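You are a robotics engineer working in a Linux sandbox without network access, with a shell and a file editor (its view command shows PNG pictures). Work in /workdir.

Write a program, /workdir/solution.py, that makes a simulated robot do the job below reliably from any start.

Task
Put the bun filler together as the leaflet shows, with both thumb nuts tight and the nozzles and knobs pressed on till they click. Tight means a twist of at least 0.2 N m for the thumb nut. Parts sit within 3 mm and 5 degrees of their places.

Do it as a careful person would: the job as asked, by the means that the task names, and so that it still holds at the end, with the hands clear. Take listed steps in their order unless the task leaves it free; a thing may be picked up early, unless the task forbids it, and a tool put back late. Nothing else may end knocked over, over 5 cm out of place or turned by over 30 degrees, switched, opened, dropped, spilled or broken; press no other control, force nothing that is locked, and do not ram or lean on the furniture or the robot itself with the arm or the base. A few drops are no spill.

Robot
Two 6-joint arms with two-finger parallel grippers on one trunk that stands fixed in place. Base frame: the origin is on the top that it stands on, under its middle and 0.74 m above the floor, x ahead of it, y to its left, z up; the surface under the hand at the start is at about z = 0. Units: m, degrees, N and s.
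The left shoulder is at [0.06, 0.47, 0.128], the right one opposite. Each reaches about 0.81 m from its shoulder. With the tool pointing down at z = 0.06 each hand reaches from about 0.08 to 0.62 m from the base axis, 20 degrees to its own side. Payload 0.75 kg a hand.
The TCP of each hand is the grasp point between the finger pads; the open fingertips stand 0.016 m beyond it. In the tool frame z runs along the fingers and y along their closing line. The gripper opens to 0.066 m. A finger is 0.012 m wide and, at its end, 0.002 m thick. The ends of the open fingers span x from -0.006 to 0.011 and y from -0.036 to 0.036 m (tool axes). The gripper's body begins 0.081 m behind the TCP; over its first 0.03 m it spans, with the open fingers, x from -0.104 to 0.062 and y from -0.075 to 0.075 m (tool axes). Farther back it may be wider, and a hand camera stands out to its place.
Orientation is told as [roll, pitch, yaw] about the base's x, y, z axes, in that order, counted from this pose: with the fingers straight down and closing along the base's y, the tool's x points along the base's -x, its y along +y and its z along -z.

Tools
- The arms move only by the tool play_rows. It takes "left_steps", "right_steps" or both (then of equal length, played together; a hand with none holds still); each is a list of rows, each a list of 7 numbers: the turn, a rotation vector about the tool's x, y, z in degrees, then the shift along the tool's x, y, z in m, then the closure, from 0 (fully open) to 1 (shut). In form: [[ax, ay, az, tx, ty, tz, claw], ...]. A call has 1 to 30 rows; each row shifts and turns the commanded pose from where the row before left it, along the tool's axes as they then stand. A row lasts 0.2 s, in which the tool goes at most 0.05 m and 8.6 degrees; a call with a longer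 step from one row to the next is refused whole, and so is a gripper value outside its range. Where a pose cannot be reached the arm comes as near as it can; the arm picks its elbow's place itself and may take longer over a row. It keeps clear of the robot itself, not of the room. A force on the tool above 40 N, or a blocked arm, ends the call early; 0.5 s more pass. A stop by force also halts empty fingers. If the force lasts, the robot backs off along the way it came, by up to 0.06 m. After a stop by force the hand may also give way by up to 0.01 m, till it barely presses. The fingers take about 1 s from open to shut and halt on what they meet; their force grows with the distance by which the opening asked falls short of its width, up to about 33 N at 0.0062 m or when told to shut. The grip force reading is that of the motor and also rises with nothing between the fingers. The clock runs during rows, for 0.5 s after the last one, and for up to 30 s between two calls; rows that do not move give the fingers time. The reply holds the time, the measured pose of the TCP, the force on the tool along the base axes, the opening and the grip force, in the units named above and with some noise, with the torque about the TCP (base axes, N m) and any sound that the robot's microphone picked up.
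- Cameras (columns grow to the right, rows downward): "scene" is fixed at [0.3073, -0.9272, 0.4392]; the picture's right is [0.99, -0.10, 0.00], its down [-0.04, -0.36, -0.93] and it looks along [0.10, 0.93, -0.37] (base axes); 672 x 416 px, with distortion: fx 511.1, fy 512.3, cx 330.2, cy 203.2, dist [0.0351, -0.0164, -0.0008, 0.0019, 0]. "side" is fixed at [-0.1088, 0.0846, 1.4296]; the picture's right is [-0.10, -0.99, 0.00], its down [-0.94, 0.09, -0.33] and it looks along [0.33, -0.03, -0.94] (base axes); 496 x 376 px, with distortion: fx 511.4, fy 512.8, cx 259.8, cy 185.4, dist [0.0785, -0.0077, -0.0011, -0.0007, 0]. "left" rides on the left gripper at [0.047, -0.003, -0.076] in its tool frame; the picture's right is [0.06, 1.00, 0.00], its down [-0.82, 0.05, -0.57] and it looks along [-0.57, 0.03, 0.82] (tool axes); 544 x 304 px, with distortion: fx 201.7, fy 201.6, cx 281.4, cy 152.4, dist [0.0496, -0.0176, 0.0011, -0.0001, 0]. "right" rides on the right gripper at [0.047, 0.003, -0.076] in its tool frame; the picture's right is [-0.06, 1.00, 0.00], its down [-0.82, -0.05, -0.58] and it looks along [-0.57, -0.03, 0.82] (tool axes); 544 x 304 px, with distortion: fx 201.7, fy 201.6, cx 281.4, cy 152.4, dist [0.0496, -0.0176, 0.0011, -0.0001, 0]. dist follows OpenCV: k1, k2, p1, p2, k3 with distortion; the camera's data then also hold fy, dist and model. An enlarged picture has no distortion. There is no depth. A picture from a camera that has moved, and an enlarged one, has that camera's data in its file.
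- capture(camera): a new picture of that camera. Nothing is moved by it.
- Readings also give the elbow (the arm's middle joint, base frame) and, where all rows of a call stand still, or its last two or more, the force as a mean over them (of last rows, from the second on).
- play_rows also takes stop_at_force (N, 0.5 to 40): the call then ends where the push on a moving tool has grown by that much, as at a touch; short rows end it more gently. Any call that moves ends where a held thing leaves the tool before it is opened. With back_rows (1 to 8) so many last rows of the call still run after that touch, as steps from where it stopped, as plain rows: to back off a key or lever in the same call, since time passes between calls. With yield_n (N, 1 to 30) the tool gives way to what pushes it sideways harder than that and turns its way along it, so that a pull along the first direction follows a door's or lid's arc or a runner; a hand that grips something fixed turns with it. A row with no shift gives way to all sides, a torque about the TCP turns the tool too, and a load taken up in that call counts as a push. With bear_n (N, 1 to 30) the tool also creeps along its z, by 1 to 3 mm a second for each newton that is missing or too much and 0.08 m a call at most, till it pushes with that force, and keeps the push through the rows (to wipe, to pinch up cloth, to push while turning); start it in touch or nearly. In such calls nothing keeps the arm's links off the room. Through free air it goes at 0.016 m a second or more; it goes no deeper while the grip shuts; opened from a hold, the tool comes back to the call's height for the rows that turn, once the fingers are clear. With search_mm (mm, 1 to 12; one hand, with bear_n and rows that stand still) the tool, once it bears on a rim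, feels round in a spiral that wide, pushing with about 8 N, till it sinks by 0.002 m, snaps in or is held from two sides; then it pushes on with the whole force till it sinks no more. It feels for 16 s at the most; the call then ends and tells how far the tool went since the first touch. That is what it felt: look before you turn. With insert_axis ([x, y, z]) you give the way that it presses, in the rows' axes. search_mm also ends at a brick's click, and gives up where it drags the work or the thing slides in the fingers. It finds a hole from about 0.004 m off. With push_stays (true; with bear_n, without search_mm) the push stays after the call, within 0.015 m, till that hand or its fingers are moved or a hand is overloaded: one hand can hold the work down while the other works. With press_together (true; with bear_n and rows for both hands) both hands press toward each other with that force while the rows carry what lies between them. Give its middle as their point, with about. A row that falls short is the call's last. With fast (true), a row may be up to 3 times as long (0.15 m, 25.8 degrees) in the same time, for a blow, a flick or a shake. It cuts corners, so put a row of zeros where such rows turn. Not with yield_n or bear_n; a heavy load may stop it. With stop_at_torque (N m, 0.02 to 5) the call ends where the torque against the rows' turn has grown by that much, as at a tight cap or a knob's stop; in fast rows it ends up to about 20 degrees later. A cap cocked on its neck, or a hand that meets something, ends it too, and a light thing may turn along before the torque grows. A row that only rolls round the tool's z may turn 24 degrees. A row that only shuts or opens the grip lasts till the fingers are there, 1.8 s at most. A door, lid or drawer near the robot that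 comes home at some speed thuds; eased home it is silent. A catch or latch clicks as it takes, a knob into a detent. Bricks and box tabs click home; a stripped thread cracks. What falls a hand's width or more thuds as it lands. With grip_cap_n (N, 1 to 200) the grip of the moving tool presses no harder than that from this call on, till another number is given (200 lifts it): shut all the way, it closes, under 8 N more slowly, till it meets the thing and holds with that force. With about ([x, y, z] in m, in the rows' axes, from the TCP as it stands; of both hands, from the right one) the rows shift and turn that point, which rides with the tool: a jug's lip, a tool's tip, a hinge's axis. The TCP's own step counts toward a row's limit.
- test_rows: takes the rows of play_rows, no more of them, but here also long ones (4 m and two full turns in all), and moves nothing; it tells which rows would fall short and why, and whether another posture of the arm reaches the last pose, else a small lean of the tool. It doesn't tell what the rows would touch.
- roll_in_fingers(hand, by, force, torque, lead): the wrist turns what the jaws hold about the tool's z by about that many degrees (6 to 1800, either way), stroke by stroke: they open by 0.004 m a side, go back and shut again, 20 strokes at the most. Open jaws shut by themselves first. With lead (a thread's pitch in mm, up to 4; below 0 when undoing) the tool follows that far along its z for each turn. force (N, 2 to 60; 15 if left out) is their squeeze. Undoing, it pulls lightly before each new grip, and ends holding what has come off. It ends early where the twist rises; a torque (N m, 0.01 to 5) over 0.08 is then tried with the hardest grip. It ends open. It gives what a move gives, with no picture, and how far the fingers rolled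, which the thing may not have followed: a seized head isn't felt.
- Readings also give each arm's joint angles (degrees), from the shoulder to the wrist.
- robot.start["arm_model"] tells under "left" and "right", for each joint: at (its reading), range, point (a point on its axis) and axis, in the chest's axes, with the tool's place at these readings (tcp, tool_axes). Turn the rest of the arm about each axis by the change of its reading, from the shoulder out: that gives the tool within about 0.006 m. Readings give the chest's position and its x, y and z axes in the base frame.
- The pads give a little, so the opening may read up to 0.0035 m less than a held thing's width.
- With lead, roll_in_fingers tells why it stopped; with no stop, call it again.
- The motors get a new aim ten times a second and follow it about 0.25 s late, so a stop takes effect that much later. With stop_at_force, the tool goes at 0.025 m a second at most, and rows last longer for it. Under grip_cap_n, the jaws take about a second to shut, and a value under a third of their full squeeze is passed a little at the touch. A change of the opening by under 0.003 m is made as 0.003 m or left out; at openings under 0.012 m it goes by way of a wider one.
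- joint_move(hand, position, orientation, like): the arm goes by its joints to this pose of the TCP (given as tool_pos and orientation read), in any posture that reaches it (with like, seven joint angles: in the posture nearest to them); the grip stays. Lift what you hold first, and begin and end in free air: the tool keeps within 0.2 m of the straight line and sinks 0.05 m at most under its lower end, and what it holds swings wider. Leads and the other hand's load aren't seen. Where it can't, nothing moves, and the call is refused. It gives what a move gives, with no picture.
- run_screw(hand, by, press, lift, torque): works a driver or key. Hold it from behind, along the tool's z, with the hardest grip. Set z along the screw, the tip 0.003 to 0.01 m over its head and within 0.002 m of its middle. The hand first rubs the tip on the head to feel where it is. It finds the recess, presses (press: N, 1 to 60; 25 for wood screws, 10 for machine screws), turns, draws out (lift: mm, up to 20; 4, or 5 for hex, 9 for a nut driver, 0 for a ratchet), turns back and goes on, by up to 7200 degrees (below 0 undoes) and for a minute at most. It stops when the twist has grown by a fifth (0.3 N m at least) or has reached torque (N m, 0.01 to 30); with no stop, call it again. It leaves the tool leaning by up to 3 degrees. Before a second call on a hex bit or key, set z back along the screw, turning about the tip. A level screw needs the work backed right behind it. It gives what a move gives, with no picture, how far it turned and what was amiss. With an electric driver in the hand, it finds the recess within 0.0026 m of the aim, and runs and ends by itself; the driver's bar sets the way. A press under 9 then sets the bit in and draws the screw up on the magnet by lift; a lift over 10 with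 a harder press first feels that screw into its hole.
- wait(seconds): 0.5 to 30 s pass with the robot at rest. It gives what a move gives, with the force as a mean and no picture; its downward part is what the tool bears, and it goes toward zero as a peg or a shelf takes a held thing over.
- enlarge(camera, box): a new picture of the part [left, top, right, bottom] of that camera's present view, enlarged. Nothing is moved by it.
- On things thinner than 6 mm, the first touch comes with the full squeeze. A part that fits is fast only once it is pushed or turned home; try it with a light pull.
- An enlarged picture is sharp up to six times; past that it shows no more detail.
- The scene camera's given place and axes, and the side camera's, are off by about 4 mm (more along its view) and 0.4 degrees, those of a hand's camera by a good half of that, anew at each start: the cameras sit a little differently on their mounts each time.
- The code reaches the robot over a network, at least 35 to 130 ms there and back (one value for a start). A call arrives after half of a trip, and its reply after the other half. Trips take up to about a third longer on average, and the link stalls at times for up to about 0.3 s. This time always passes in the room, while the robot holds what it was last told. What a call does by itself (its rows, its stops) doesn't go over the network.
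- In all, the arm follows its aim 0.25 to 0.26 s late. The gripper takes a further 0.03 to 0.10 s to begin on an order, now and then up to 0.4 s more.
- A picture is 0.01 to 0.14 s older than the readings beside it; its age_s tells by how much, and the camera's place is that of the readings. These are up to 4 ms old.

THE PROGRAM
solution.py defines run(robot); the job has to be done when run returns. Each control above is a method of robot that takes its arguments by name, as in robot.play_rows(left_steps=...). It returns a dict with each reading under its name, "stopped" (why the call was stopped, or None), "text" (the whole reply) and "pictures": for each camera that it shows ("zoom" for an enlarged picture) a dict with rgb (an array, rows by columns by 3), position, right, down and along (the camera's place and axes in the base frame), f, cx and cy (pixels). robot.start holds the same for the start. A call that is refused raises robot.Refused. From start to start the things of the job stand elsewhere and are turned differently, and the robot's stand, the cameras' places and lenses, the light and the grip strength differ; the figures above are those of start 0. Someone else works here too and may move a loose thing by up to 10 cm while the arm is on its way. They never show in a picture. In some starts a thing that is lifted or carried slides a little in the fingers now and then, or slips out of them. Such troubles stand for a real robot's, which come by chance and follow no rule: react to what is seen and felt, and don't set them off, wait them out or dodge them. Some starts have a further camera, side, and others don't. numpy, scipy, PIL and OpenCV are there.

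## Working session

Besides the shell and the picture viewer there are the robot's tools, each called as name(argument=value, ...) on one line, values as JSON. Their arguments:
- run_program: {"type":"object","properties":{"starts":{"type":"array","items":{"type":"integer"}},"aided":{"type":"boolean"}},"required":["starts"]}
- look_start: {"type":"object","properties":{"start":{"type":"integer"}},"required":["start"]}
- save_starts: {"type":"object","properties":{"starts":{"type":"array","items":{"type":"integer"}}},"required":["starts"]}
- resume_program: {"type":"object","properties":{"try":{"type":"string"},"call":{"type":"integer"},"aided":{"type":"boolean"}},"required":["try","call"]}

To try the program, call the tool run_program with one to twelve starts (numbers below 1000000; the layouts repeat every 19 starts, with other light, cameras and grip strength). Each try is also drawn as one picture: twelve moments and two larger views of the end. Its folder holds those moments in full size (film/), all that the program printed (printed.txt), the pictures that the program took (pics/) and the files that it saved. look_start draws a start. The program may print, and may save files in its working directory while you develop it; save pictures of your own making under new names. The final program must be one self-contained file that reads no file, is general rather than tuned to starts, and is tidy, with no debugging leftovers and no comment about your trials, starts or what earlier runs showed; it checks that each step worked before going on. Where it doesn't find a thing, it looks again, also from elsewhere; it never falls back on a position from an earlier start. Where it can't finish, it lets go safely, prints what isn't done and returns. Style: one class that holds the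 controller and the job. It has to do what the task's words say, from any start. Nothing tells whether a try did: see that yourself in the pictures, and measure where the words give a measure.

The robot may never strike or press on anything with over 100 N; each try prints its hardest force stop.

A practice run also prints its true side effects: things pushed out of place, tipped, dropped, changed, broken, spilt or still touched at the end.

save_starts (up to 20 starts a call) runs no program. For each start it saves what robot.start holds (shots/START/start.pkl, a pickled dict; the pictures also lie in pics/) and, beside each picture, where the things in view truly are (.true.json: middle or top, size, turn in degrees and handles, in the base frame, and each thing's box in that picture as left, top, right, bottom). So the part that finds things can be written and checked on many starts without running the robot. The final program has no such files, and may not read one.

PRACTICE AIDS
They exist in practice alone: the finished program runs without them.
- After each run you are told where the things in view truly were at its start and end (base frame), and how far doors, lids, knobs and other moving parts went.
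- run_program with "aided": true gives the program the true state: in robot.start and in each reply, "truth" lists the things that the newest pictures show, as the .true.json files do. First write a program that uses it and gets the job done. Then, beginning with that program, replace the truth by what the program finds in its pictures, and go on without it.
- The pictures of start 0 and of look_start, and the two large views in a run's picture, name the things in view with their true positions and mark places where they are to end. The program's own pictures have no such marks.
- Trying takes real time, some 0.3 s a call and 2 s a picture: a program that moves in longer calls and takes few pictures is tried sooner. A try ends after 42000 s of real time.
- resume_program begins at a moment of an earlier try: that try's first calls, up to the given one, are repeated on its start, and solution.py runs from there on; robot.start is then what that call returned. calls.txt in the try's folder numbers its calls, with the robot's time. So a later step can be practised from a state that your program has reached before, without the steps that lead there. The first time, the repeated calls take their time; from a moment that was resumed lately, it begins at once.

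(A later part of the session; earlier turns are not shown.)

```bash
cd /workdir && cat src/h_handling.py
```

```text
    # ------------------------------------------------------------ measuring parts

    def locate(self, hand, thing, millimetres):
        """Looks at a loose thing and corrects its pose."""
        corners = moved(thing.pose, thing.kind.frame)
        view = self.look(hand, np.vstack([corners + millimetres * MM, corners - millimetres * MM]), wide=False)
        found = self.examine(view, thing.kind, thing.pose, millimetres, self.bodies([thing]))
        if found.quality < 0.3:
            self.lose(thing, thing.pose, "is not where it was")
        thing.pose = at_rest(thing.kind, found.pose)

    def measure_hold(self, hand, view=None):
        """Corrects where the held part sits in the fingers."""
        self.check_hold(hand)
        arm, expected = self.arms[hand], self.held_pose(hand)
        kind, pads, bodies = arm.held.kind, inverse(arm.hold) @ GRIP, self.bodies()
        view = view or self.look(hand, moved(expected, kind.frame), wide=False)
        found = fit(view, kind.shapes, expected, doubt((1.2, 0.5, 1.2), (0.7, 2, 0.7), pads), bodies)
        slid = seek(view, kind.shapes, expected, doubt((3, 0.5, 4), (1, 7, 1), pads), bodies)
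        found = slid if slid.quality > found.quality + 0.06 else found
        if found.quality > 0.3:
            arm.hold = inverse(self.tool(hand)) @ found.pose

    def seated(self):
        return [thing for thing in self.things if thing.state == "seated"]

    def measure_filler(self, hand, view, near):
        """The filler's pose as this view has it, measured best near that pose on the filler."""
        arm = self.arms[hand]
        filler = BASE + [placed(thing.kind.shapes[0], thing.pose) for thing in self.seated()]
        bodies = [(thing.kind.shapes, thing.pose) for thing in self.things if thing.state == "loose"]
        bodies += [(arm.held.kind.shapes, self.held_pose(hand))] if arm.held else []
        found = seek(view, filler, self.base, doubt(2, 0.4, near), bodies)
        if found.quality < 0.3:
            shifted = seek(view, filler, self.base, doubt((8, 8, 2), (0.4, 0.4, 2), near), bodies)
            found = shifted if shifted.quality > found.quality + 0.08 else found
        if found.quality < 0.2:
            self.oriented = False
            raise RuntimeError("the filler's base is not where it was")
        slip = untwist(inverse(self.base @ near) @ found.pose @ near) * (0.5, 0.5, 0, 0, 0, 0.5)
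        self.base = self.base @ near @ twist(slip) @ inverse(near)
        return found.pose

    def measure_seat(self, hand, step, view):
        """Where the step's seat is, from the filler as it stands and from the parts that lead there."""
        arm, seated, filler = self.arms[hand], self.seated(), self.measure_filler(hand, view, step.seat)
        held = [(arm.held.kind.shapes, self.held_pose(hand))] if arm.held else []
        seat, tops = pose(place=(filler @ step.seat)[:3, 3]) @ spin(Z, heading(filler)), []
        for mate in seated:
            if mate.kind.name == step.mate and length((mate.pose - step.seat)[:2, 3]) < 0.03:
                bodies = [(thing.kind.shapes, filler @ thing.pose) for thing in seated if thing is not mate]
                seen = fit(view, mate.kind.shapes, filler @ mate.pose, doubt((0.7, 0.7, 0.2), 0.5), bodies + held)
                tops.append((inverse(seat) @ seen.pose @ lift(mate.kind.height))[:2, 3])
        if tops:
            turn = np.arctan((tops[1] - tops[0])[Y] / (tops[1] - tops[0])[X]) if len(tops) == 2 else 0
            seat = seat @ shift(*np.mean(tops, 0), 0) @ spin(Z, turn)
        return seat

    def line_up(self, hand, step):
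        """Measures the held part and its seat in one picture; gives the seat."""
        corners = step.kind.frame * (1.2, 1.2, 1)
        mouth = moved(self.base @ step.seat @ lift(step.gate), step.kind.shapes[0].box * (1.2, 1.2, 0))
        view = self.look(hand, np.vstack([moved(self.held_pose(hand), corners), mouth]))
        self.measure_hold(hand, view)
        return self.measure_seat(hand, step, view)

    def placement(self, hand, thing, step):
        """Looks at a released part from aside; gives its pose against its seat."""
        kind, seat = thing.kind, self.base @ step.seat
        middle, bodies = middle_of(kind, seat), self.bodies([thing])
        reach = length(kind.shapes[0].box[0] - kind.shapes[0].box[-1]) / 2
        postures = np.vstack([self.viewpoints(hand, middle, distance + reach, (0, 15, 30), 0.025)
                              for distance in (0.13, 0.18)])

        def merit(q):
            tool = tool_at(hand, q)
            view = Record(pose=tool @ self.arms[hand].mount,
                          bodies=[([FINGER], tool @ T) for T in finger_poses(FULL_OPENING)])
            ray = view.pose[:3, 3] - middle
            return (outline(view, kind.shapes, seat, bodies)[2].sum() * length(ray[:2]) / length(ray) ** 2
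                    / (2 + np.abs(q - self.joints(hand)).max()))

        if len(postures):
            self.travel(hand, tool_at(hand, max(postures[::len(postures) // 40 + 1], key=merit)))
            self.set_opening(hand, FULL_OPENING)
        view = self.look(hand, moved(seat, kind.frame * 1.3))
        thing.state, thing.pose = "loose", seat
        filler = self.measure_filler(hand, view, step.seat)
        seat = filler @ step.seat
        bodies = [(BASE, filler)] + [(other.kind.shapes, filler @ other.pose) for other in self.seated()]
        found = fit(view, kind.shapes, seat, doubt((0.5, 0.5, 1.5), (1, 1, 0.5)), bodies)
        raised = seek(view, kind.shapes, seat @ lift(4 * MM), doubt((1, 1, 5), (3, 3, 1)), bodies)
        found = raised if raised.quality > found.quality + 0.06 else found
        if found.quality * min(colour_share(view, kind, found.pose, bodies) / 0.65, 1) < 0.3:
            self.seat_empty = True
            self.lose(thing, seat, "is not at its seat")
        error, sight = inverse(seat) @ found.pose, unit((inverse(seat) @ view.pose)[:3, 3] - (0, 0, kind.height / 2))
        depth = middle_of(kind, error)[:2] @ sight[:2] / max(sight[:2] @ sight[:2], 0.3)
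        return shift(*-sight * np.clip(depth, -6 * MM, 6 * MM)) @ error

    # ------------------------------------------------------------ taking and leaving parts

    def check_hold(self, hand):
        arm = self.arms[hand]
        thing, opening = arm.held, self.opening(hand) + 1.3 * MM
        if opening < max(thing.kind.width - 4.5 * MM, 3 * MM) or "left the tool" in (self.reply["stopped"] or ""):
            arm.held = None
            self.lose(thing, self.tool(hand), "is not between the fingers")

    def reach_for(self, hand, thing, tool, opening):
        """Brings the open fingers round a part, looking at it twice on the way; gives the tool pose."""
        grasp = inverse(thing.pose) @ tool
        top = moved(thing.pose, thing.kind.skin)[:, Z].max() - (tool @ GRIP)[Z, 3]
        self.set_opening(hand, opening)
        self.travel(hand, self.above(hand, tool, top + 0.04))
        self.locate(hand, thing, 6)
        self.settle(hand, lift(top + 0.009) @ thing.pose @ grasp, (2, 3), 3)
        self.locate(hand, thing, 1.5)
        self.settle(hand, thing.pose @ grasp, (1.8, 1.3))
        return thing.pose @ grasp

    def pick_up(self, move):
        hand, thing, kind, arm = move.hand, move.thing, move.thing.kind, self.arms[move.hand]
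        self.reach_for(hand, thing, move.take, kind.width + 0.013)
        self.set_opening(hand, 0, 2)
        hold = inverse(self.tool(hand)) @ thing.pose @ lift(kind.grip)
        righting = Rotation.from_rotvec(np.cross(hold[:3, Z], unit(hold[:3, Z] * (1, 0, 1)))).as_matrix()
        arm.hold = pose(righting @ hold[:3, :3], hold[:3, 3] * (1, 0, 1)) @ lift(-kind.grip)
        arm.held, arm.move, thing.state = thing, move, "held"
        self.check_hold(hand)
        if self.opening(hand) > kind.width + 3 * MM:
            self.release(hand, thing.pose)
            self.lose(thing, thing.pose, "is not what the fingers closed on")
        self.withdraw(hand)
        self.measure_hold(hand)

    def withdraw(self, hand):
        """Lifts the tool straight up, until what it holds is free of the filler."""
        arm, rise = self.arms[hand], 0.025
        for step in STEPS if arm.held else ():
            place = (inverse(self.base @ step.seat) @ self.held_pose(hand))[:3, 3]
            if step.kind is arm.held.kind and length(place[:2]) < 0.012:
                rise = max(step.over + 0.015 - place[Z], 0.01)
        self.drive(hand, self.raised(hand, self.tool(hand), self.tool(hand)[Z, 3] + rise), 0.4)

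    def holding_at(self, hand, place):
        """The tool pose that has the held part at place, turned as nearly as may be as planned."""
        arm = self.arms[hand]
        turn = heading(inverse(place) @ arm.move.put @ arm.hold)
        if not arm.held.kind.turned:
            turn = np.round(turn / np.pi) * np.pi
        return place @ spin(Z, turn) @ inverse(arm.hold)

    def height(self, hand, place):
        return self.held_pose(hand)[Z, 3] - place[Z, 3]

    def release(self, hand, place):
        """Opens the fingers and lifts them clear of the part."""
        arm = self.arms[hand]
        thing, top = arm.held, moved(self.held_pose(hand), arm.held.kind.skin)[:, Z].max()
        thing.state, thing.pose, arm.held = "loose", place, None
        self.set_opening(hand, thing.kind.width + 0.011, 2)
        self.glide(hand, lift(top + 0.02 - (self.tool(hand) @ GRIP)[Z, 3]) @ self.tool(hand))

    def put_down(self, move):
        hand = move.hand
        self.travel(hand, lift(0.02) @ self.holding_at(hand, move.place))
        self.measure_hold(hand)
        self.glide(hand, lift(-2.5 * MM) @ self.holding_at(hand, move.place), 0.2, free=False)
        self.release(hand, at_rest(move.thing.kind, self.held_pose(hand)))

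    def set_aside(self, hand):
        """Puts the held part on a free place of the table."""
        move = self.arms[hand].move
        thing = move.thing
        for stance in sorted(thing.kind.stances, key=lambda T: -T[Z, Z]):
            options = [(*self.best_grasp(thing, self.site(thing.kind, place), move.hold), place)
                       for place in self.free_places(thing, stance, 8)]
            cost, put, place = min(options, key=lambda option: option[0], default=(np.inf, None, None))
            if np.isfinite(cost):
                move.put, move.place = put, place
                return self.put_down(move)
        move.put, move.place = move.take, thing.pose
        self.put_down(move)

    # ------------------------------------------------------------ fitting parts

    def bear(self, hand, target, force):
        """Pushes down from that pose with about so many newtons."""
        ramp = np.linspace(0, force, int(force / 5) + 2)[1:]
        self.follow(hand, [joints_for(hand, target)] * len(ramp), push=ramp, rest=2)

    def press(self, hand, target, force):
        """Pushes ever harder, up to that force or a click, and eases off again."""
        for push in np.linspace(6, force, int(force / 3.1)):
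            if self.clicked or not self.follow(hand, [joints_for(hand, target)], push):
                break
        self.follow(hand, [joints_for(hand, target)] * 2, push=0.5)

    def stir(self, hand, target, radius):
        """Rubs the held part round a small circle while it bears lightly on what stops it."""
        angle = np.arange(1, 13) * np.pi / 3
        radii = radius * np.minimum(np.arange(12)[::-1] / 3, 1)
        circle = shift(radii * np.cos(angle), radii * np.sin(angle), 0) @ target
        self.follow(hand, joints_for(hand, circle), push=1)

    def sink(self, hand, seat, bottom, forces):
        """Lowers the held part to a height over its seat.  False if something holds it up."""
        home, floor = self.holding_at(hand, seat), bottom + 2.5 * MM
        for _ in range(30):
            if self.clicked or self.height(hand, seat) < floor:
                return True
            goal = max(self.height(hand, seat) - 0.01, bottom - 2 * MM)
            self.glide(hand, lift(goal) @ home, 0.25, free=False)
            stuck = self.height(hand, seat)
            if stuck > max(goal + 3 * MM, floor):
                self.stir(hand, lift(max(stuck - 5 * MM, bottom - 2 * MM)) @ home, 1.5 * MM)
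                for force in (*forces, None):
                    if self.clicked or self.height(hand, seat) < max(stuck - 2.5 * MM, floor):
                        break
                    if force is None:
                        return False
                    self.bear(hand, lift(stuck - MM) @ home, force)
        return False

    def insert(self, hand, step):
        """Works the held part down onto its seat, or to the start of its thread; gives the seat."""
        kind = step.kind
        bottom = {"set": 0, "click": CATCH_HEIGHT, "screw": THREAD_LENGTH}[step.finish]
        self.travel(hand, lift(step.over + 0.022) @ self.holding_at(hand, self.base @ step.seat))
        seat = self.line_up(hand, step)
        if step.over > step.gate:
            self.settle(hand, lift(step.over + 6 * MM) @ self.holding_at(hand, seat), (1.8, 3), 3)
        for attempt in range(12):
            if not self.grip_is_sound(hand):
                raise RuntimeError(f"the {kind.name} has shifted too far in the fingers")
            dx, dy, turn = self.random.normal(size=3) * min(attempt // 2, 3) * 0.4
            aim = seat @ shift(dx * MM, dy * MM, 0) @ spin(Z, 0 if kind.turned else turn * DEG)
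            if self.height(hand, seat) > step.gate:
                self.settle(hand, lift(step.gate + 4 * MM) @ self.holding_at(hand, aim), (1.2, 2.5))
            forces = (6,) if kind.top is None or bottom else (9, 15, 21)[:2 + (attempt > 0)]
            if not self.sink(hand, aim, bottom, forces):
                stuck = self.height(hand, seat)
                clear = step.gate + 0.012 if stuck > step.gate - 5 * MM else stuck + 5 * MM
                self.glide(hand, lift(clear) @ self.holding_at(hand, seat), free=False)
                seat = self.line_up(hand, step)
                continue
            if step.finish != "screw":
                force = 28 if step.finish == "click" else 6 if kind.top is None else 16
                self.press(hand, self.holding_at(hand, aim), force)
            return seat
        raise RuntimeError(f"the {kind.name} does not go in")

    def grip_is_sound(self, hand):
        """Whether the held part still sits in the fingers nearly as it was taken."""
        arm = self.arms[hand]
        kind = arm.held.kind
        planned = inverse(kind.holds[arm.move.hold % len(kind.holds)]) @ lift(kind.grip)
        actual = arm.hold @ lift(kind.grip)
        return length((planned - actual)[:3, 3]) < 0.012 and planned[:3, Z] @ actual[:3, Z] > np.cos(20 * DEG)

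    def press_top(self, thing, step, force):
        """Presses on a released part with the fingertips."""
        kind, site = thing.kind, self.seat_site(step)
        move = self.easiest_move(thing, site, np.argsort(kind.holds[:, Z, Z])[:17])
        if not np.isfinite(move.cost):
            raise RuntimeError(f"the {kind.name} cannot be reached from above")
        hand, (opening, height) = move.hand, kind.top
        touch = inverse(site.place) @ lift(height + 4 * MM - kind.grip) @ move.take
        proud = thing.pose[Z, 3] - site.place[Z, 3]
        self.set_opening(hand, opening)
        self.travel(hand, self.above(hand, site.place @ touch, kind.height - height + proud + 0.025))
        seat = self.measure_seat(hand, step, self.look(hand, moved(thing.pose, kind.frame * 1.5)))
        self.settle(hand, lift(kind.height - height + proud + 7 * MM) @ seat @ touch, (1.3, 2.5), 4)
        self.glide(hand, seat @ touch, 0.25, free=False)
        self.press(hand, seat @ touch, force)
        self.glide(hand, lift(kind.height - height + 0.03) @ seat @ touch)

    def tighten(self, nut, step):
        """Runs a nut down its stud, stroke by stroke.  True once it has twice withstood a firm twist.

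        The pads slip on a tight nut, with a twist that rises and falls along its ribs; so the strokes end at
        different angles.  None ends by a torque stop, after which the wrist would swing back and undo the nut.
        """
        seat = self.base @ step.seat
        hand, home, stroke = self.rolling_grasp(nut, seat)
        height, firm = max(nut.pose[Z, 3] - seat[Z, 3], 0), 0
        nut.pose = at_rest(nut.kind, lift(height) @ seat)
        home = self.reach_for(hand, nut, home @ shift(-1.5 * MM, 0, 0), NUT_OPENING)
        home, ahead = lift(height + seat[Z, 3] - nut.pose[Z, 3]) @ home, 0
        for count in range(int((1.5 * height + 2 * MM) / THREAD_PITCH * 2 * np.pi / stroke) + 6):
            span = min(stroke, 36 * DEG) if firm else stroke
            self.roll(hand, -ahead - span / 2)
            start, ahead = home @ spin(Z, -span / 2), span / 2 - count % 3 * min(10 * DEG, span / 4)
            if length(self.miss(hand, start) * (1, 1, 0.7)) > 3 * MM:
                self.settle(hand, start, (1.5, 2.5), 4)
            self.set_opening(hand, 0)
            if abs(self.opening(hand) - nut.kind.width) > 5 * MM:
                raise RuntimeError("the fingers miss the thumb nut")
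            if height > 0.7 * THREAD_LENGTH and count * stroke < 90 * DEG:
                self.follow(hand, [self.joints(hand)], push=2)
            self.roll(hand, ahead + span / 2)
            loaded = self.wrist_torque(hand)
            self.set_opening(hand, NUT_OPENING)
            firm += self.wrist_torque(hand) - loaded > TIGHT
            if firm == 2:
                break
        self.roll(hand, -ahead)
        self.glide(hand, self.above(hand, self.tool(hand), 0.035))
        return firm == 2

    # ------------------------------------------------------------ the job

    def make_room(self):
        """Moves those parts to a free place that the growing filler would hem in before their turn."""
        for thing in list(self.things):
            site, present = self.resting_site(thing, askew=True), self.things
            turn = max(number for number, step in enumerate(STEPS) if step.kind is thing.kind)
            move = self.easiest_move(thing, site)
            self.things = present + [Record(kind=step.kind, pose=step.seat, state="seated") for step in STEPS[:turn]]
            later, self.things = self.easiest_move(thing, site), present
            if later.cost > max(move.cost + 2, 8):
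                self.pick_up(move)
                self.set_aside(move.hand)

    def fetch(self, step):
        """Gets a part for the step into a hand that can take it to its seat."""
        if self.lacks(step.kind):
            self.search()
        for _ in range(4):
            loose = [thing for thing in self.things if thing.kind is step.kind and thing.state == "loose"]
            in_the_way = [thing for thing in loose if on_filler(thing.kind, thing.pose)]
            moves = [move for thing in in_the_way or loose for move in [self.plan(thing, step)] if move]
            if not loose:
                raise RuntimeError(f"no {step.kind.name} is to be seen")
            if not moves:
                self.lose(loose[0], loose[0].pose, "cannot be reached where it was seen")
            move = min(moves, key=lambda option: option.cost)
            self.pick_up(move)
            if move.place is not None:
                self.put_down(move)
            elif self.grip_is_sound(move.hand):
                return
            else:
                self.set_aside(move.hand)
        raise RuntimeError(f"the {step.kind.name} cannot be brought into a good grip")

    def left_at_seat(self, step):
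        """A nut that sits on the step's stud, or a part that was lost over the seat and so may stand there."""
        seat = self.base @ step.seat
        for thing in self.things:
            if thing.state == "loose" and thing.kind is step.kind and step.finish == "screw":
                if length((thing.pose - seat)[:3, 3]) < THREAD_LENGTH + 3 * MM:
                    return thing
        if self.seat_empty or self.last_seen is None or length(self.last_seen - seat[:2, 3]) > 0.03:
            return None
        self.last_seen = None
        self.things.append(Record(kind=step.kind, pose=seat, state="loose"))
        return self.things[-1]

    def carry_out(self, step):
        """Fits one part and makes sure that it is home: by sight, and by its click or its twist."""
        if not self.oriented:
            self.get_bearings()
        thing, tight = self.left_at_seat(step), False
        if thing is None:
            self.fetch(step)
            thing, self.clicked, self.seat_empty = self.arms[self.hand].held, False, False
            self.release(self.hand, self.insert(self.hand, step))
        for force in (24, 28, 31, None):
            error = self.placement(self.hand, thing, step)
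            thing.pose = at_rest(thing.kind, self.base @ step.seat @ error)
            miss = middle_of(thing.kind, error) - middle_of(thing.kind, np.eye(4))
            upright = error[Z, Z] > np.cos(4.2 * DEG)
            home = upright and length(miss[:2]) < 2.5 * MM and miss[Z] < 2.2 * MM
            if home and {"set": True, "click": self.clicked, "screw": tight}[step.finish]:
                thing.state, thing.pose, self.seat_empty = "seated", step.seat, True
                return
            if force and step.finish == "screw" and miss[Z] < THREAD_LENGTH + 3 * MM:
                tight = self.tighten(thing, step)
            elif force and thing.kind.top is not None and miss[Z] < step.gate and (upright or force < 25):
                self.press_top(thing, step, force)
            else:
                raise RuntimeError(f"the {thing.kind.name} is not home")

    def let_go(self):
        """Gets both hands empty and up."""
        for hand, arm in self.arms.items():
            if not arm.held:
                self.set_opening(hand, min(self.opening(hand) + 0.008, FULL_OPENING))
            if arm.held or self.tool(hand)[Z, 3] < 0.18:
                self.withdraw(hand)
            if arm.held:
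                self.set_aside(hand)

    def persist(self, action, *arguments):
        """Tries an action until it works, putting things right after each setback."""
        self.mishaps = []
        for attempt in range(ATTEMPTS):
            try:
                if attempt:
                    self.let_go()
                action(*arguments)
                return True
            except (RuntimeError, ValueError, self.robot.Refused) as setback:
                print("Setback:", setback)
                self.mishaps += [(self.hand, self.joints(self.hand))] if self.hand else []
        return False

    def work(self):
        done = 0
        if self.persist(self.get_bearings) and self.persist(self.search):
            self.persist(self.make_room)
            while done < len(STEPS) and self.persist(self.carry_out, STEPS[done]):
                done += 1
        self.persist(self.park)
        left = [step.kind.name for step in STEPS[done:]]
        print("Not fitted: " + ", ".join(left) if left else "The bun filler is put together.")

    def park(self):
        self.let_go()
        for hand in HANDS:
            self.move_clear(hand, self.home(hand))


def run(robot):
    BunFillerAssembler(robot).work()
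```

```bash
cd /workdir && cat src/d_motion.py src/g_planning.py
```

```text
# ---------------------------------------------------------------- the controller and the job

class BunFillerAssembler:

    def __init__(self, robot):
        self.robot = robot
        self.reply = robot.start
        self.arms = {}
        for hand in HANDS:
            self.arms[hand] = Record(command=self.likely_command(hand), claw=0.0,
                                     mount=inverse(self.read_pose(hand)) @ camera_pose(robot.start["pictures"][hand]),
                                     offset=np.zeros(6), direction=np.zeros(6), droop=np.zeros(6),
                                     drift=np.zeros(2), held=None, hold=None, move=None)
        self.base = self.leaflet = self.area = self.last_seen = self.hand = None
        self.things, self.mishaps = [], []
        self.oriented, self.clicked, self.seat_empty = False, False, True
        self.random = np.random.default_rng(0)

    # ------------------------------------------------------------ readings

    def read_pose(self, hand):
        axes = Rotation.from_euler("xyz", self.reply[hand + "_orientation"], degrees=True).as_matrix()
        return pose(axes, self.reply[hand + "_tool_pos"]) @ DOWN

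    def likely_command(self, hand):
        """The commanded pose that leaves the hanging arm where it is."""
        q = joints_for(hand, self.read_pose(hand))
        return tool_at(hand, q - 0.7 * joint_lag(hand, q, 0))

    def joints(self, hand):
        return joints_for(hand, self.read_pose(hand)) + self.arms[hand].offset

    def tool(self, hand):
        return tool_at(hand, self.joints(hand))

    def opening(self, hand):
        return self.reply[hand + "_gripper_width"]

    def wrist_torque(self, hand):
        return self.tool(hand)[:3, Z] @ self.reply[hand + "_torque"]

    def held_pose(self, hand):
        return self.tool(hand) @ self.arms[hand].hold

    def tip(self, hand):
        """The point of the tool that leads: the foot of what it holds, else the grip."""
        arm = self.arms[hand]
        return (arm.hold if arm.held else GRIP)[:3, 3]

    def miss(self, hand, target):
        """How far the tip is from where that tool pose has it."""
        return (self.tool(hand) - target)[:3] @ np.r_[self.tip(hand), 1]

    # ------------------------------------------------------------ moving

    def play(self, hand, commands, rest=1):
        """Sends the tool through these commanded poses.  True if it went all the way."""
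        arm, rows = self.arms[hand], []
        for target in commands:
            step = untwist(inverse(arm.command) @ target)
            most = (23 if length(step[:5]) < 1e-6 else 8.4) * DEG
            for pieces in range(int(max(length(step[:3]) / 0.048, length(step[3:]) / most)) + 1, 0, -1):
                step = untwist(inverse(arm.command) @ target) / pieces
                turn, way = (step[3:] / DEG).round(2), step[:3].round(4)
                rows.append([*turn, *way, arm.claw])
                arm.command = arm.command @ twist(np.r_[way, turn * DEG])
        rows = np.array(rows + [[0] * 6 + [arm.claw]] * rest, float).tolist()
        for first in range(0, len(rows), 30):
            self.reply = self.robot.play_rows(**{hand + "_steps": rows[first:first + 30]})
            for sound in re.findall("snap|click|pop", str(self.reply.get("heard"))):
                self.clicked = sound != "pop"
            if self.reply["stopped"] or "out of reach" in self.reply["text"]:
                arm.command = self.read_pose(hand) if self.reply["stopped"] else self.likely_command(hand)
                arm.direction, arm.drift = np.zeros(6), np.zeros(2)
                if arm.held:
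                    self.check_hold(hand)
                return False
        return True

    def follow(self, hand, postures, push=0, rest=1):
        """Goes through true joint angles, leading each joint by what friction holds back.

        With a push (N), the joints are also led by what they give when the tool bears down so hard,
        and the tool is led outward, as it would else slide toward the shoulder when the part yields.
        """
        arm, before, commands = self.arms[hand], self.joints(hand), []
        for q, force in zip(postures, np.broadcast_to(push, len(postures))):
            arm.direction = np.clip(arm.direction + (q - before) / (0.1 * DEG), -1, 1)
            give = joint_give(hand, q, self.tip(hand))
            if force:
                arm.direction = np.where(np.abs(give) > 0.03 * DEG, np.sign(give), arm.direction)
            command = q - arm.offset - arm.droop - joint_lag(hand, q, arm.direction) + force * give
            command = tool_at(hand, np.clip(command, JOINT_LOW - 3 * DEG, JOINT_HIGH + 3 * DEG))
            outward = 0.2 * MM * force * unit((command[:3, 3] - SHOULDER[hand])[:2])
            commands.append(shift(*outward - arm.drift, 0) @ command)
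            before = q
        return self.play(hand, commands, rest)

    def drive(self, hand, path, speed=1.0, free=True):
        """Follows a path of joint angles smoothly; in free air it learns from where it ends."""
        arm = self.arms[hand]
        path = np.vstack([self.joints(hand), path])
        tools = tool_at(hand, path)
        steps = untwist(inverse(tools[:-1]) @ tools[1:])
        cost = np.maximum(length(steps[:, :3]) / 0.04, length(steps[:, 3:]) / (7.5 * DEG)) / speed
        clock = np.r_[0, np.cumsum(cost + 1e-9)]
        count = int(clock[-1] + 1.2 * min(np.sqrt(clock[-1]), 2) + 0.8) or 1
        pace = np.minimum(np.minimum(np.arange(count) + 1, (count - np.arange(count)) * 0.6), 2)
        times = np.cumsum(pace) / pace.sum() * clock[-1]
        arm.drift = arm.drift * np.exp(-length(steps[:, :3]).sum() / 0.3)
        arrived = self.follow(hand, np.transpose([np.interp(times, clock, joint) for joint in path.T]))
        if free and self.reply["stopped"]:
            raise RuntimeError(f"the {hand} arm has met something on its way")
        if free and arrived:
            self.learn(hand, tools[-1])
        return arrived

    def learn(self, hand, target):
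        """Corrects the arm's aim by how it has missed that pose."""
        arm, miss = self.arms[hand], self.miss(hand, target).clip(-6 * MM, 6 * MM)
        lever = max(length((target[:3, 3] - SHOULDER[hand])[:2]), 0.35)
        turn = untwist(self.tool(hand) @ inverse(target))[3:].clip(-2 * DEG, 2 * DEG) * (0.15, 0.15, 0.4)
        arm.drift = np.clip(arm.drift + 0.6 * miss[:2], -10 * MM, 10 * MM)
        arm.droop[1] = np.clip(arm.droop[1] - 0.6 * miss[Z] / lever, -1.2 * DEG, 1.2 * DEG)
        arm.command = pose(Rotation.from_rotvec(turn).as_matrix() @ arm.command[:3, :3], arm.command[:3, 3])

    @staticmethod
    def line(hand, start, end):
        """Joint angles along the straight way between two tool poses."""
        step = untwist(inverse(start) @ end)
        count = int(max(length(step[:3]) / 0.008, length(step[3:]) / (4 * DEG))) + 1
        return joints_for(hand, start @ twist(np.outer(np.arange(1, count + 1) / count, step)))

    def glide(self, hand, target, speed=0.4, free=True):
        self.drive(hand, self.line(hand, self.tool(hand), target), speed, free)

    def settle(self, hand, target, within, tries=5):
        """Glides to a pose and trims it until the tip is within so many mm, across and up."""
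        for attempt in range(tries):
            self.glide(hand, target)
            miss = self.miss(hand, target) / MM
            if length(miss[:2]) < within[0] and abs(miss[Z]) < within[1]:
                return True
            if attempt and length(miss) > 10:
                raise RuntimeError(f"the {hand} hand does not get to its place")
        return False

    def roll(self, hand, angle):
        """Turns the last joint alone, so that the others, held by friction, keep their place."""
        if not self.play(hand, [self.arms[hand].command @ spin(Z, angle)], 0):
            raise RuntimeError(f"the {hand} hand cannot turn freely")

    def set_opening(self, hand, opening, rest=1):
        self.arms[hand].claw = float(np.clip(1 - opening / FULL_OPENING, 0, 1))
        return self.play(hand, [], rest)

    # ------------------------------------------------------------ keeping clear

    def pose_of(self, thing):
        return self.base @ thing.pose if thing.state == "seated" else thing.pose

    def bodies(self, without=()):
        """Everything known to stand on the table, as (shapes, pose)."""
        found = [(thing.kind.shapes, self.pose_of(thing)) for thing in self.things
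                 if thing.state != "held" and not any(thing is other for other in without)]
        found += [(STANDS, np.eye(4))]
        found += [(BASE, self.base)] if self.base is not None else []
        return found + ([(LEAFLET_ROOM, self.leaflet)] if self.leaflet is not None else [])

    def gaps(self, cloud, without=(), far=0.04):
        """How far each point is from all that stands on the table, up to far."""
        gap = np.full(cloud.shape[:-1], far)
        flat = cloud.reshape(-1, 3)
        low, high = flat.min(0, initial=np.inf) - far, flat.max(0, initial=-np.inf) + far
        for shapes, T in self.bodies(without):
            for shape in shapes:
                corners = moved(T, shape.box)
                if (corners.min(0) < high).all() and (corners.max(0) > low).all():
                    near = ((cloud > corners.min(0) - far) & (cloud < corners.max(0) + far)).all(-1)
                    gap[near] = np.minimum(gap[near], shape.distance(moved(inverse(T), cloud[near])))
        return gap

    def outside(self, points):
        """How far points lie outside the area where the job's things were found; other things may stand there."""
        if self.area is None:
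            return np.zeros(points.shape[:-1])
        return (points[..., :2] @ self.area.equations[:, :2].T + self.area.equations[:, 2]).max(-1)

    def clearance(self, hand, q, points, without=()):
        """For each posture, the least gap between the room and the forearm or the tool's points."""
        elbow, wrist, tool = arm_frames(hand, q)
        share = np.linspace(0, 0.6, 5)[:, None]
        forearm = wrist[:, None, :3, 3] * (1 - share) + elbow[:, None, :3, 3] * share
        cloud = moved(tool, points)
        return np.min([self.gaps(cloud, without).min(1), cloud[:, points[:, Z] < -0.04, Z].min(1),
                       np.maximum(ELBOW_ROOM - self.outside(cloud), cloud[..., Z] - CLUTTER_HEIGHT).min(1),
                       self.gaps(forearm, without, 0.08).min(1) - 0.04], 0)

    def misgiving(self, hand, q):
        """For each posture, a cost for being like one in which the present task has gone wrong."""
        return sum((5 * np.exp(-(joint_travel(q - other) / 0.07) ** 2) for side, other in self.mishaps if side == hand),
                   np.zeros(q.shape[:-1]))

    def carried_points(self, hand):
        arm = self.arms[hand]
        points = hand_points(self.opening(hand))
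        return np.vstack([points, moved(arm.hold, arm.held.kind.skin[::3])]) if arm.held else points

    def raised(self, hand, T, height):
        """Postures that take the tool straight up to height, drawn in where the arm is too short."""
        up = shift(0, 0, np.linspace(0, max(height - T[Z, 3], 0), 8)[1:]) @ T
        wrist = up[:, :3, 3] - up[:, :3, Z] * HAND_LENGTH - SHOULDER[hand]
        reach = max(length(T[:3, 3] - T[:3, Z] * HAND_LENGTH - SHOULDER[hand]), 0.58)
        excess = length(wrist[:, :2]) - np.sqrt(np.maximum(reach ** 2 - wrist[:, Z] ** 2, 0))
        up[:, :2, 3] -= unit(wrist[:, :2]) * np.maximum(excess, 0)[:, None]
        return np.clip(joints_for(hand, up), JOINT_LOW - 4 * DEG, JOINT_HIGH + 4 * DEG)

    def above(self, hand, T, height):
        return tool_at(hand, self.raised(hand, T, T[Z, 3] + height)[-1])

    def travel(self, hand, goal):
        """Takes the tool to a pose, with the other arm out of the way."""
        self.hand, other = hand, HANDS[hand == "left"]
        if length(self.tool(other)[:2, 3] - self.home(other)[:2, 3]) > 0.05:
            self.move_clear(other, self.home(other))
        self.move_clear(hand, goal)

    def move_clear(self, hand, goal):
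        for _ in range(3):
            if self.drive(hand, self.clear_way(hand, goal), 0.8 if self.arms[hand].held else 1.0):
                return
        raise RuntimeError(f"the {hand} arm falls short of its goal")

    def clear_way(self, hand, goal):
        """Postures along the shortest of several ways to a pose that is clear."""
        start, points = self.tool(hand), self.carried_points(hand)
        first, last = self.joints(hand), joints_for(hand, goal)
        ways = [[first, last]]
        for via in ([], [joints_for(hand, self.home(hand))]):
            for height in (0.14, 0.2, 0.26, 0.32)[2 * len(via):]:
                ways.append([first, *self.raised(hand, start, height), *via,
                             *self.raised(hand, goal, height)[::-1], last])
        best = None
        for way in map(np.array, ways):
            run = np.r_[0, np.cumsum(joint_travel(np.diff(way, axis=0)) + 1e-9)]
            at = np.linspace(0, run[-1], int(run[-1] / 0.012) + 2)
            path = np.transpose([np.interp(at, run, joint) for joint in way.T])
            gap = self.clearance(hand, path, points)
            low = moved(tool_at(hand, path), points)[..., Z].min(1)
            short = 0
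            for have, want in ((gap, 0.025), (low, 0.04)):
                need = np.minimum(0.6 * have[0] + 0.12 * at, 0.6 * have[-1] + 0.12 * at[::-1]).clip(max=want)
                short = max(short, (need - have)[1:].max())
            if best is None or short < best[0] - MM:
                best = short, path
            if short <= 0:
                break
        return best[1][1:]

    @staticmethod
    def home(hand):
        side = np.sign(SHOULDER[hand][Y])
        return shift(0.29, 0.38 * side, 0.27) @ spin(Z, -20 * DEG * side) @ DOWN

    # ------------------------------------------------------------ choosing grasps
    #
    # A site is a pose of the part, with the heights that it is lifted through there.  A hold is a
    # hand and the angle between that hand and the part's axis; it stays the same during a move.

    @staticmethod
    def site(kind, place, heights=(0, 0.025), care=1.0, askew=False):
        turns = spin(Z, np.arange(0, 360, 15 if kind.turned else 180) * DEG)
        skews = np.arange(len(SKEWS) if askew else 1)
        tools = (place @ turns @ kind.skews[skews, None]).reshape(-1, 1, 4, 4) @ kind.holds
        tilt, slant = np.arctan2(-tools[..., Z, X], -tools[..., Z, Z]) / DEG, np.abs(tools[..., Z, Y])
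        usable = (tilt > -43) & (tilt < 53) & (slant < (0.3 if askew else 0.1))
        awkward = np.maximum(2 * np.abs(SKEWS[skews]).repeat(len(turns))[:, None], 15 * slant * askew)[usable]
        ways = lift(np.array(heights))
        costs = np.full((2, *usable.shape), np.inf)
        for cost, hand in zip(costs, HANDS):
            q = joints_for(hand, ways[:, None] @ tools[usable])
            strain = care * (stretch(q).max(0) + (np.where(tilt[usable] < 0, 1.5, 1) * (tilt[usable] - 3) / 22) ** 2)
            strain += np.maximum(8 - joint_room(q).min(0) / DEG, 0) ** 2 / 25 + (np.abs(q[..., 5]).max(0) / 2.4) ** 4
            cost[usable] = np.where(joint_room(q).min(0) > 1 * DEG, 1 + strain + awkward, np.inf)
        foot = moved(place, kind.skin)[:, Z].min()
        return Record(place=place, tools=tools, ways=ways, costs=costs, checked={}, table=foot if foot < 0.01 else 0)

    def best_grasp(self, thing, site, hold):
        """The cost and the tool pose of the best way to have that hold at that site."""
        side, lean = divmod(hold, len(thing.kind.holds))
        costs, hand = site.costs[side, :, lean], HANDS[side]
        points = hand_points(min(thing.kind.width + 0.012, FULL_OPENING))
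        best = np.inf, None
        for turn in np.argsort(costs):
            if costs[turn] >= best[0]:
                break
            tools = site.ways @ site.tools[turn, lean]
            q = joints_for(hand, tools)
            gap = self.clearance(hand, q, points, [thing]).min()
            if gap > -3 * MM and moved(tools[0], points)[:, Z].min() > site.table + 0.8 * MM:
                cost = costs[turn] + (max(0.014 - gap, 0) / 0.007) ** 2 + (max(0.004 - gap, 0) / 0.0012) ** 2
                cost += self.misgiving(hand, q).max()
                best = min(best, (cost, site.tools[turn, lean]), key=lambda option: option[0])
        return best

    def easiest_move(self, thing, site, leans=None):
        """The best way to get the fingers round a part at a site, with any of these leans."""
        count, least = len(thing.kind.holds), site.costs.min(1).ravel()
        best = Record(cost=np.inf)
        for hold in np.argsort(least):
            if least[hold] < best.cost and (leans is None or hold % count in leans):
                cost, take = self.best_grasp(thing, site, hold)
                if cost < best.cost:
                    best = Record(thing=thing, cost=cost, hand=HANDS[hold // count], hold=hold, take=take)
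        return best

    def rolling_grasp(self, nut, seat):
        """The hand, the tool pose and the stroke with which a mere roll of the wrist turns a nut best."""
        tilts = grid((-18, -18), (19, 19), 3) * DEG
        tools = seat @ lift(nut.kind.grip) @ twist(np.c_[0 * tilts, tilts]) @ DOWN @ lift(-GRIP[Z, 3])
        options = []
        for hand in HANDS:
            q, above = joints_for(hand, lift(np.array([[0], [0.04]])) @ tools) * (1, 1, 1, 1, 1, 0)
            strain = 2 * stretch(q) + (length(tilts) / (11 * DEG)) ** 2
            options += [(strain[i], hand, q[i]) for i in np.flatnonzero(joint_room([q, above]).min(0) > 1 * DEG)]
        rolls, points, best = np.arange(-160, 161, 4) * DEG, hand_points(NUT_OPENING), (np.inf, None, None, None)
        for strain, hand, q in sorted(options, key=lambda option: option[0]):
            if strain + 1 > best[0]:
                break
            postures = q + np.outer(rolls, np.eye(6)[5])
            free = np.abs(tool_at(hand, postures)[:, Z, Y]) < np.sin(8 * DEG)
            free[free] = self.clearance(hand, postures[free], points, [nut]) > 3 * MM
            room = distance_transform_edt(np.r_[False, free, False])[1:-1].clip(max=16) - 1
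            middle = np.argmax(room - 0.1 * np.abs(rolls))
            cost = strain + 15 / max(room[middle], 1) + self.misgiving(hand, postures[middle])
            if room[middle] > 2 and cost < best[0]:
                best = cost, hand, tool_at(hand, postures[middle]), 8 * DEG * room[middle]
        if best[1] is None:
            raise RuntimeError("there is no room to turn the thumb nut")
        return best[1:]

    def free_places(self, thing, stance, count=14):
        """Poses, well spread over the table, where the thing could be put down with room around it."""
        kind = thing.kind
        turns = np.arange(0, 360 if kind.turned else 180, 30) if stance[Z, Z] ** 2 < 0.9 or not kind.turned else [0]
        spots = grid((0.13, -0.4), (0.5, 0.41), 0.025)
        spots = spots[self.outside(spots) < -0.01]
        places = pose(place=spots)[:, None] @ spin(Z, np.array(turns) * DEG) @ stance
        outline = kind.skin[::len(kind.skin) // 40]
        room = self.gaps(moved(places, outline), [thing], 0.06).min(-1)
        merit = np.minimum(room.max(1), 0.05) - 0.1 * length(spots - (0.26, 0, 0))
        found = []
        for _ in range(count):
            best = merit.argmax()
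            found += list(places[best, room[best] > max(0.016, min(room[best].max() - 0.01, 0.035))])
            merit[length(spots - spots[best]) < 0.07] = -np.inf
        return found

    def seat_site(self, step):
        heights = np.linspace(0, step.over + 0.022, 4)
        return self.site(step.kind, self.base @ step.seat, heights, 2 if step.finish == "click" else 1.5)

    def resting_site(self, thing, askew=False):
        return self.site(thing.kind, thing.pose, (0, 0.025, 0.05), askew=askew)

    def plan(self, thing, step):
        """The first move on the cheapest way to the seat, straight or by way of the table."""
        kind = thing.kind
        sites = [self.resting_site(thing), self.seat_site(step)]
        best = self.cheapest_way(thing, sites)
        if best is None or best.cost > 6.5:
            sites[0] = self.resting_site(thing, askew=True)
            nearness = kind.stances[:, Z, Z] - thing.pose[Z, Z]
            sites += [self.site(kind, place) for stance in kind.stances[nearness > -0.1]
                      for place in self.free_places(thing, stance)]
            best = self.cheapest_way(thing, sites)
        return best

    def cheapest_way(self, thing, sites):
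        count = len(sites)
        costs = np.array([site.costs.min(1).ravel() for site in sites])
        while True:
            for number, site in enumerate(sites):
                for hold, (cost, _) in site.checked.items():
                    costs[number, hold] = cost
            graph = np.zeros((count + costs.shape[1],) * 2)
            graph[:count, count:] = np.where(np.isfinite(costs), costs, 0)
            total, after = dijkstra(graph, directed=False, indices=1, return_predecessors=True)
            if not np.isfinite(total[0]):
                return None
            way = [0]
            while way[-1] != 1:
                way.append(after[way[-1]])
            links = [(sites[min(pair)], max(pair) - count) for pair in zip(way, way[1:])]
            if all(hold in site.checked for site, hold in links):
                (source, hold), (target, _) = links[:2]
                return Record(thing=thing, cost=total[0], hand=HANDS[hold // len(thing.kind.holds)], hold=hold,
                              take=source.checked[hold][1], put=target.checked[hold][1],
                              place=None if target is sites[1] else target.place)
            for site, hold in links:
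                if hold not in site.checked:
                    site.checked[hold] = self.best_grasp(thing, site, hold)
```

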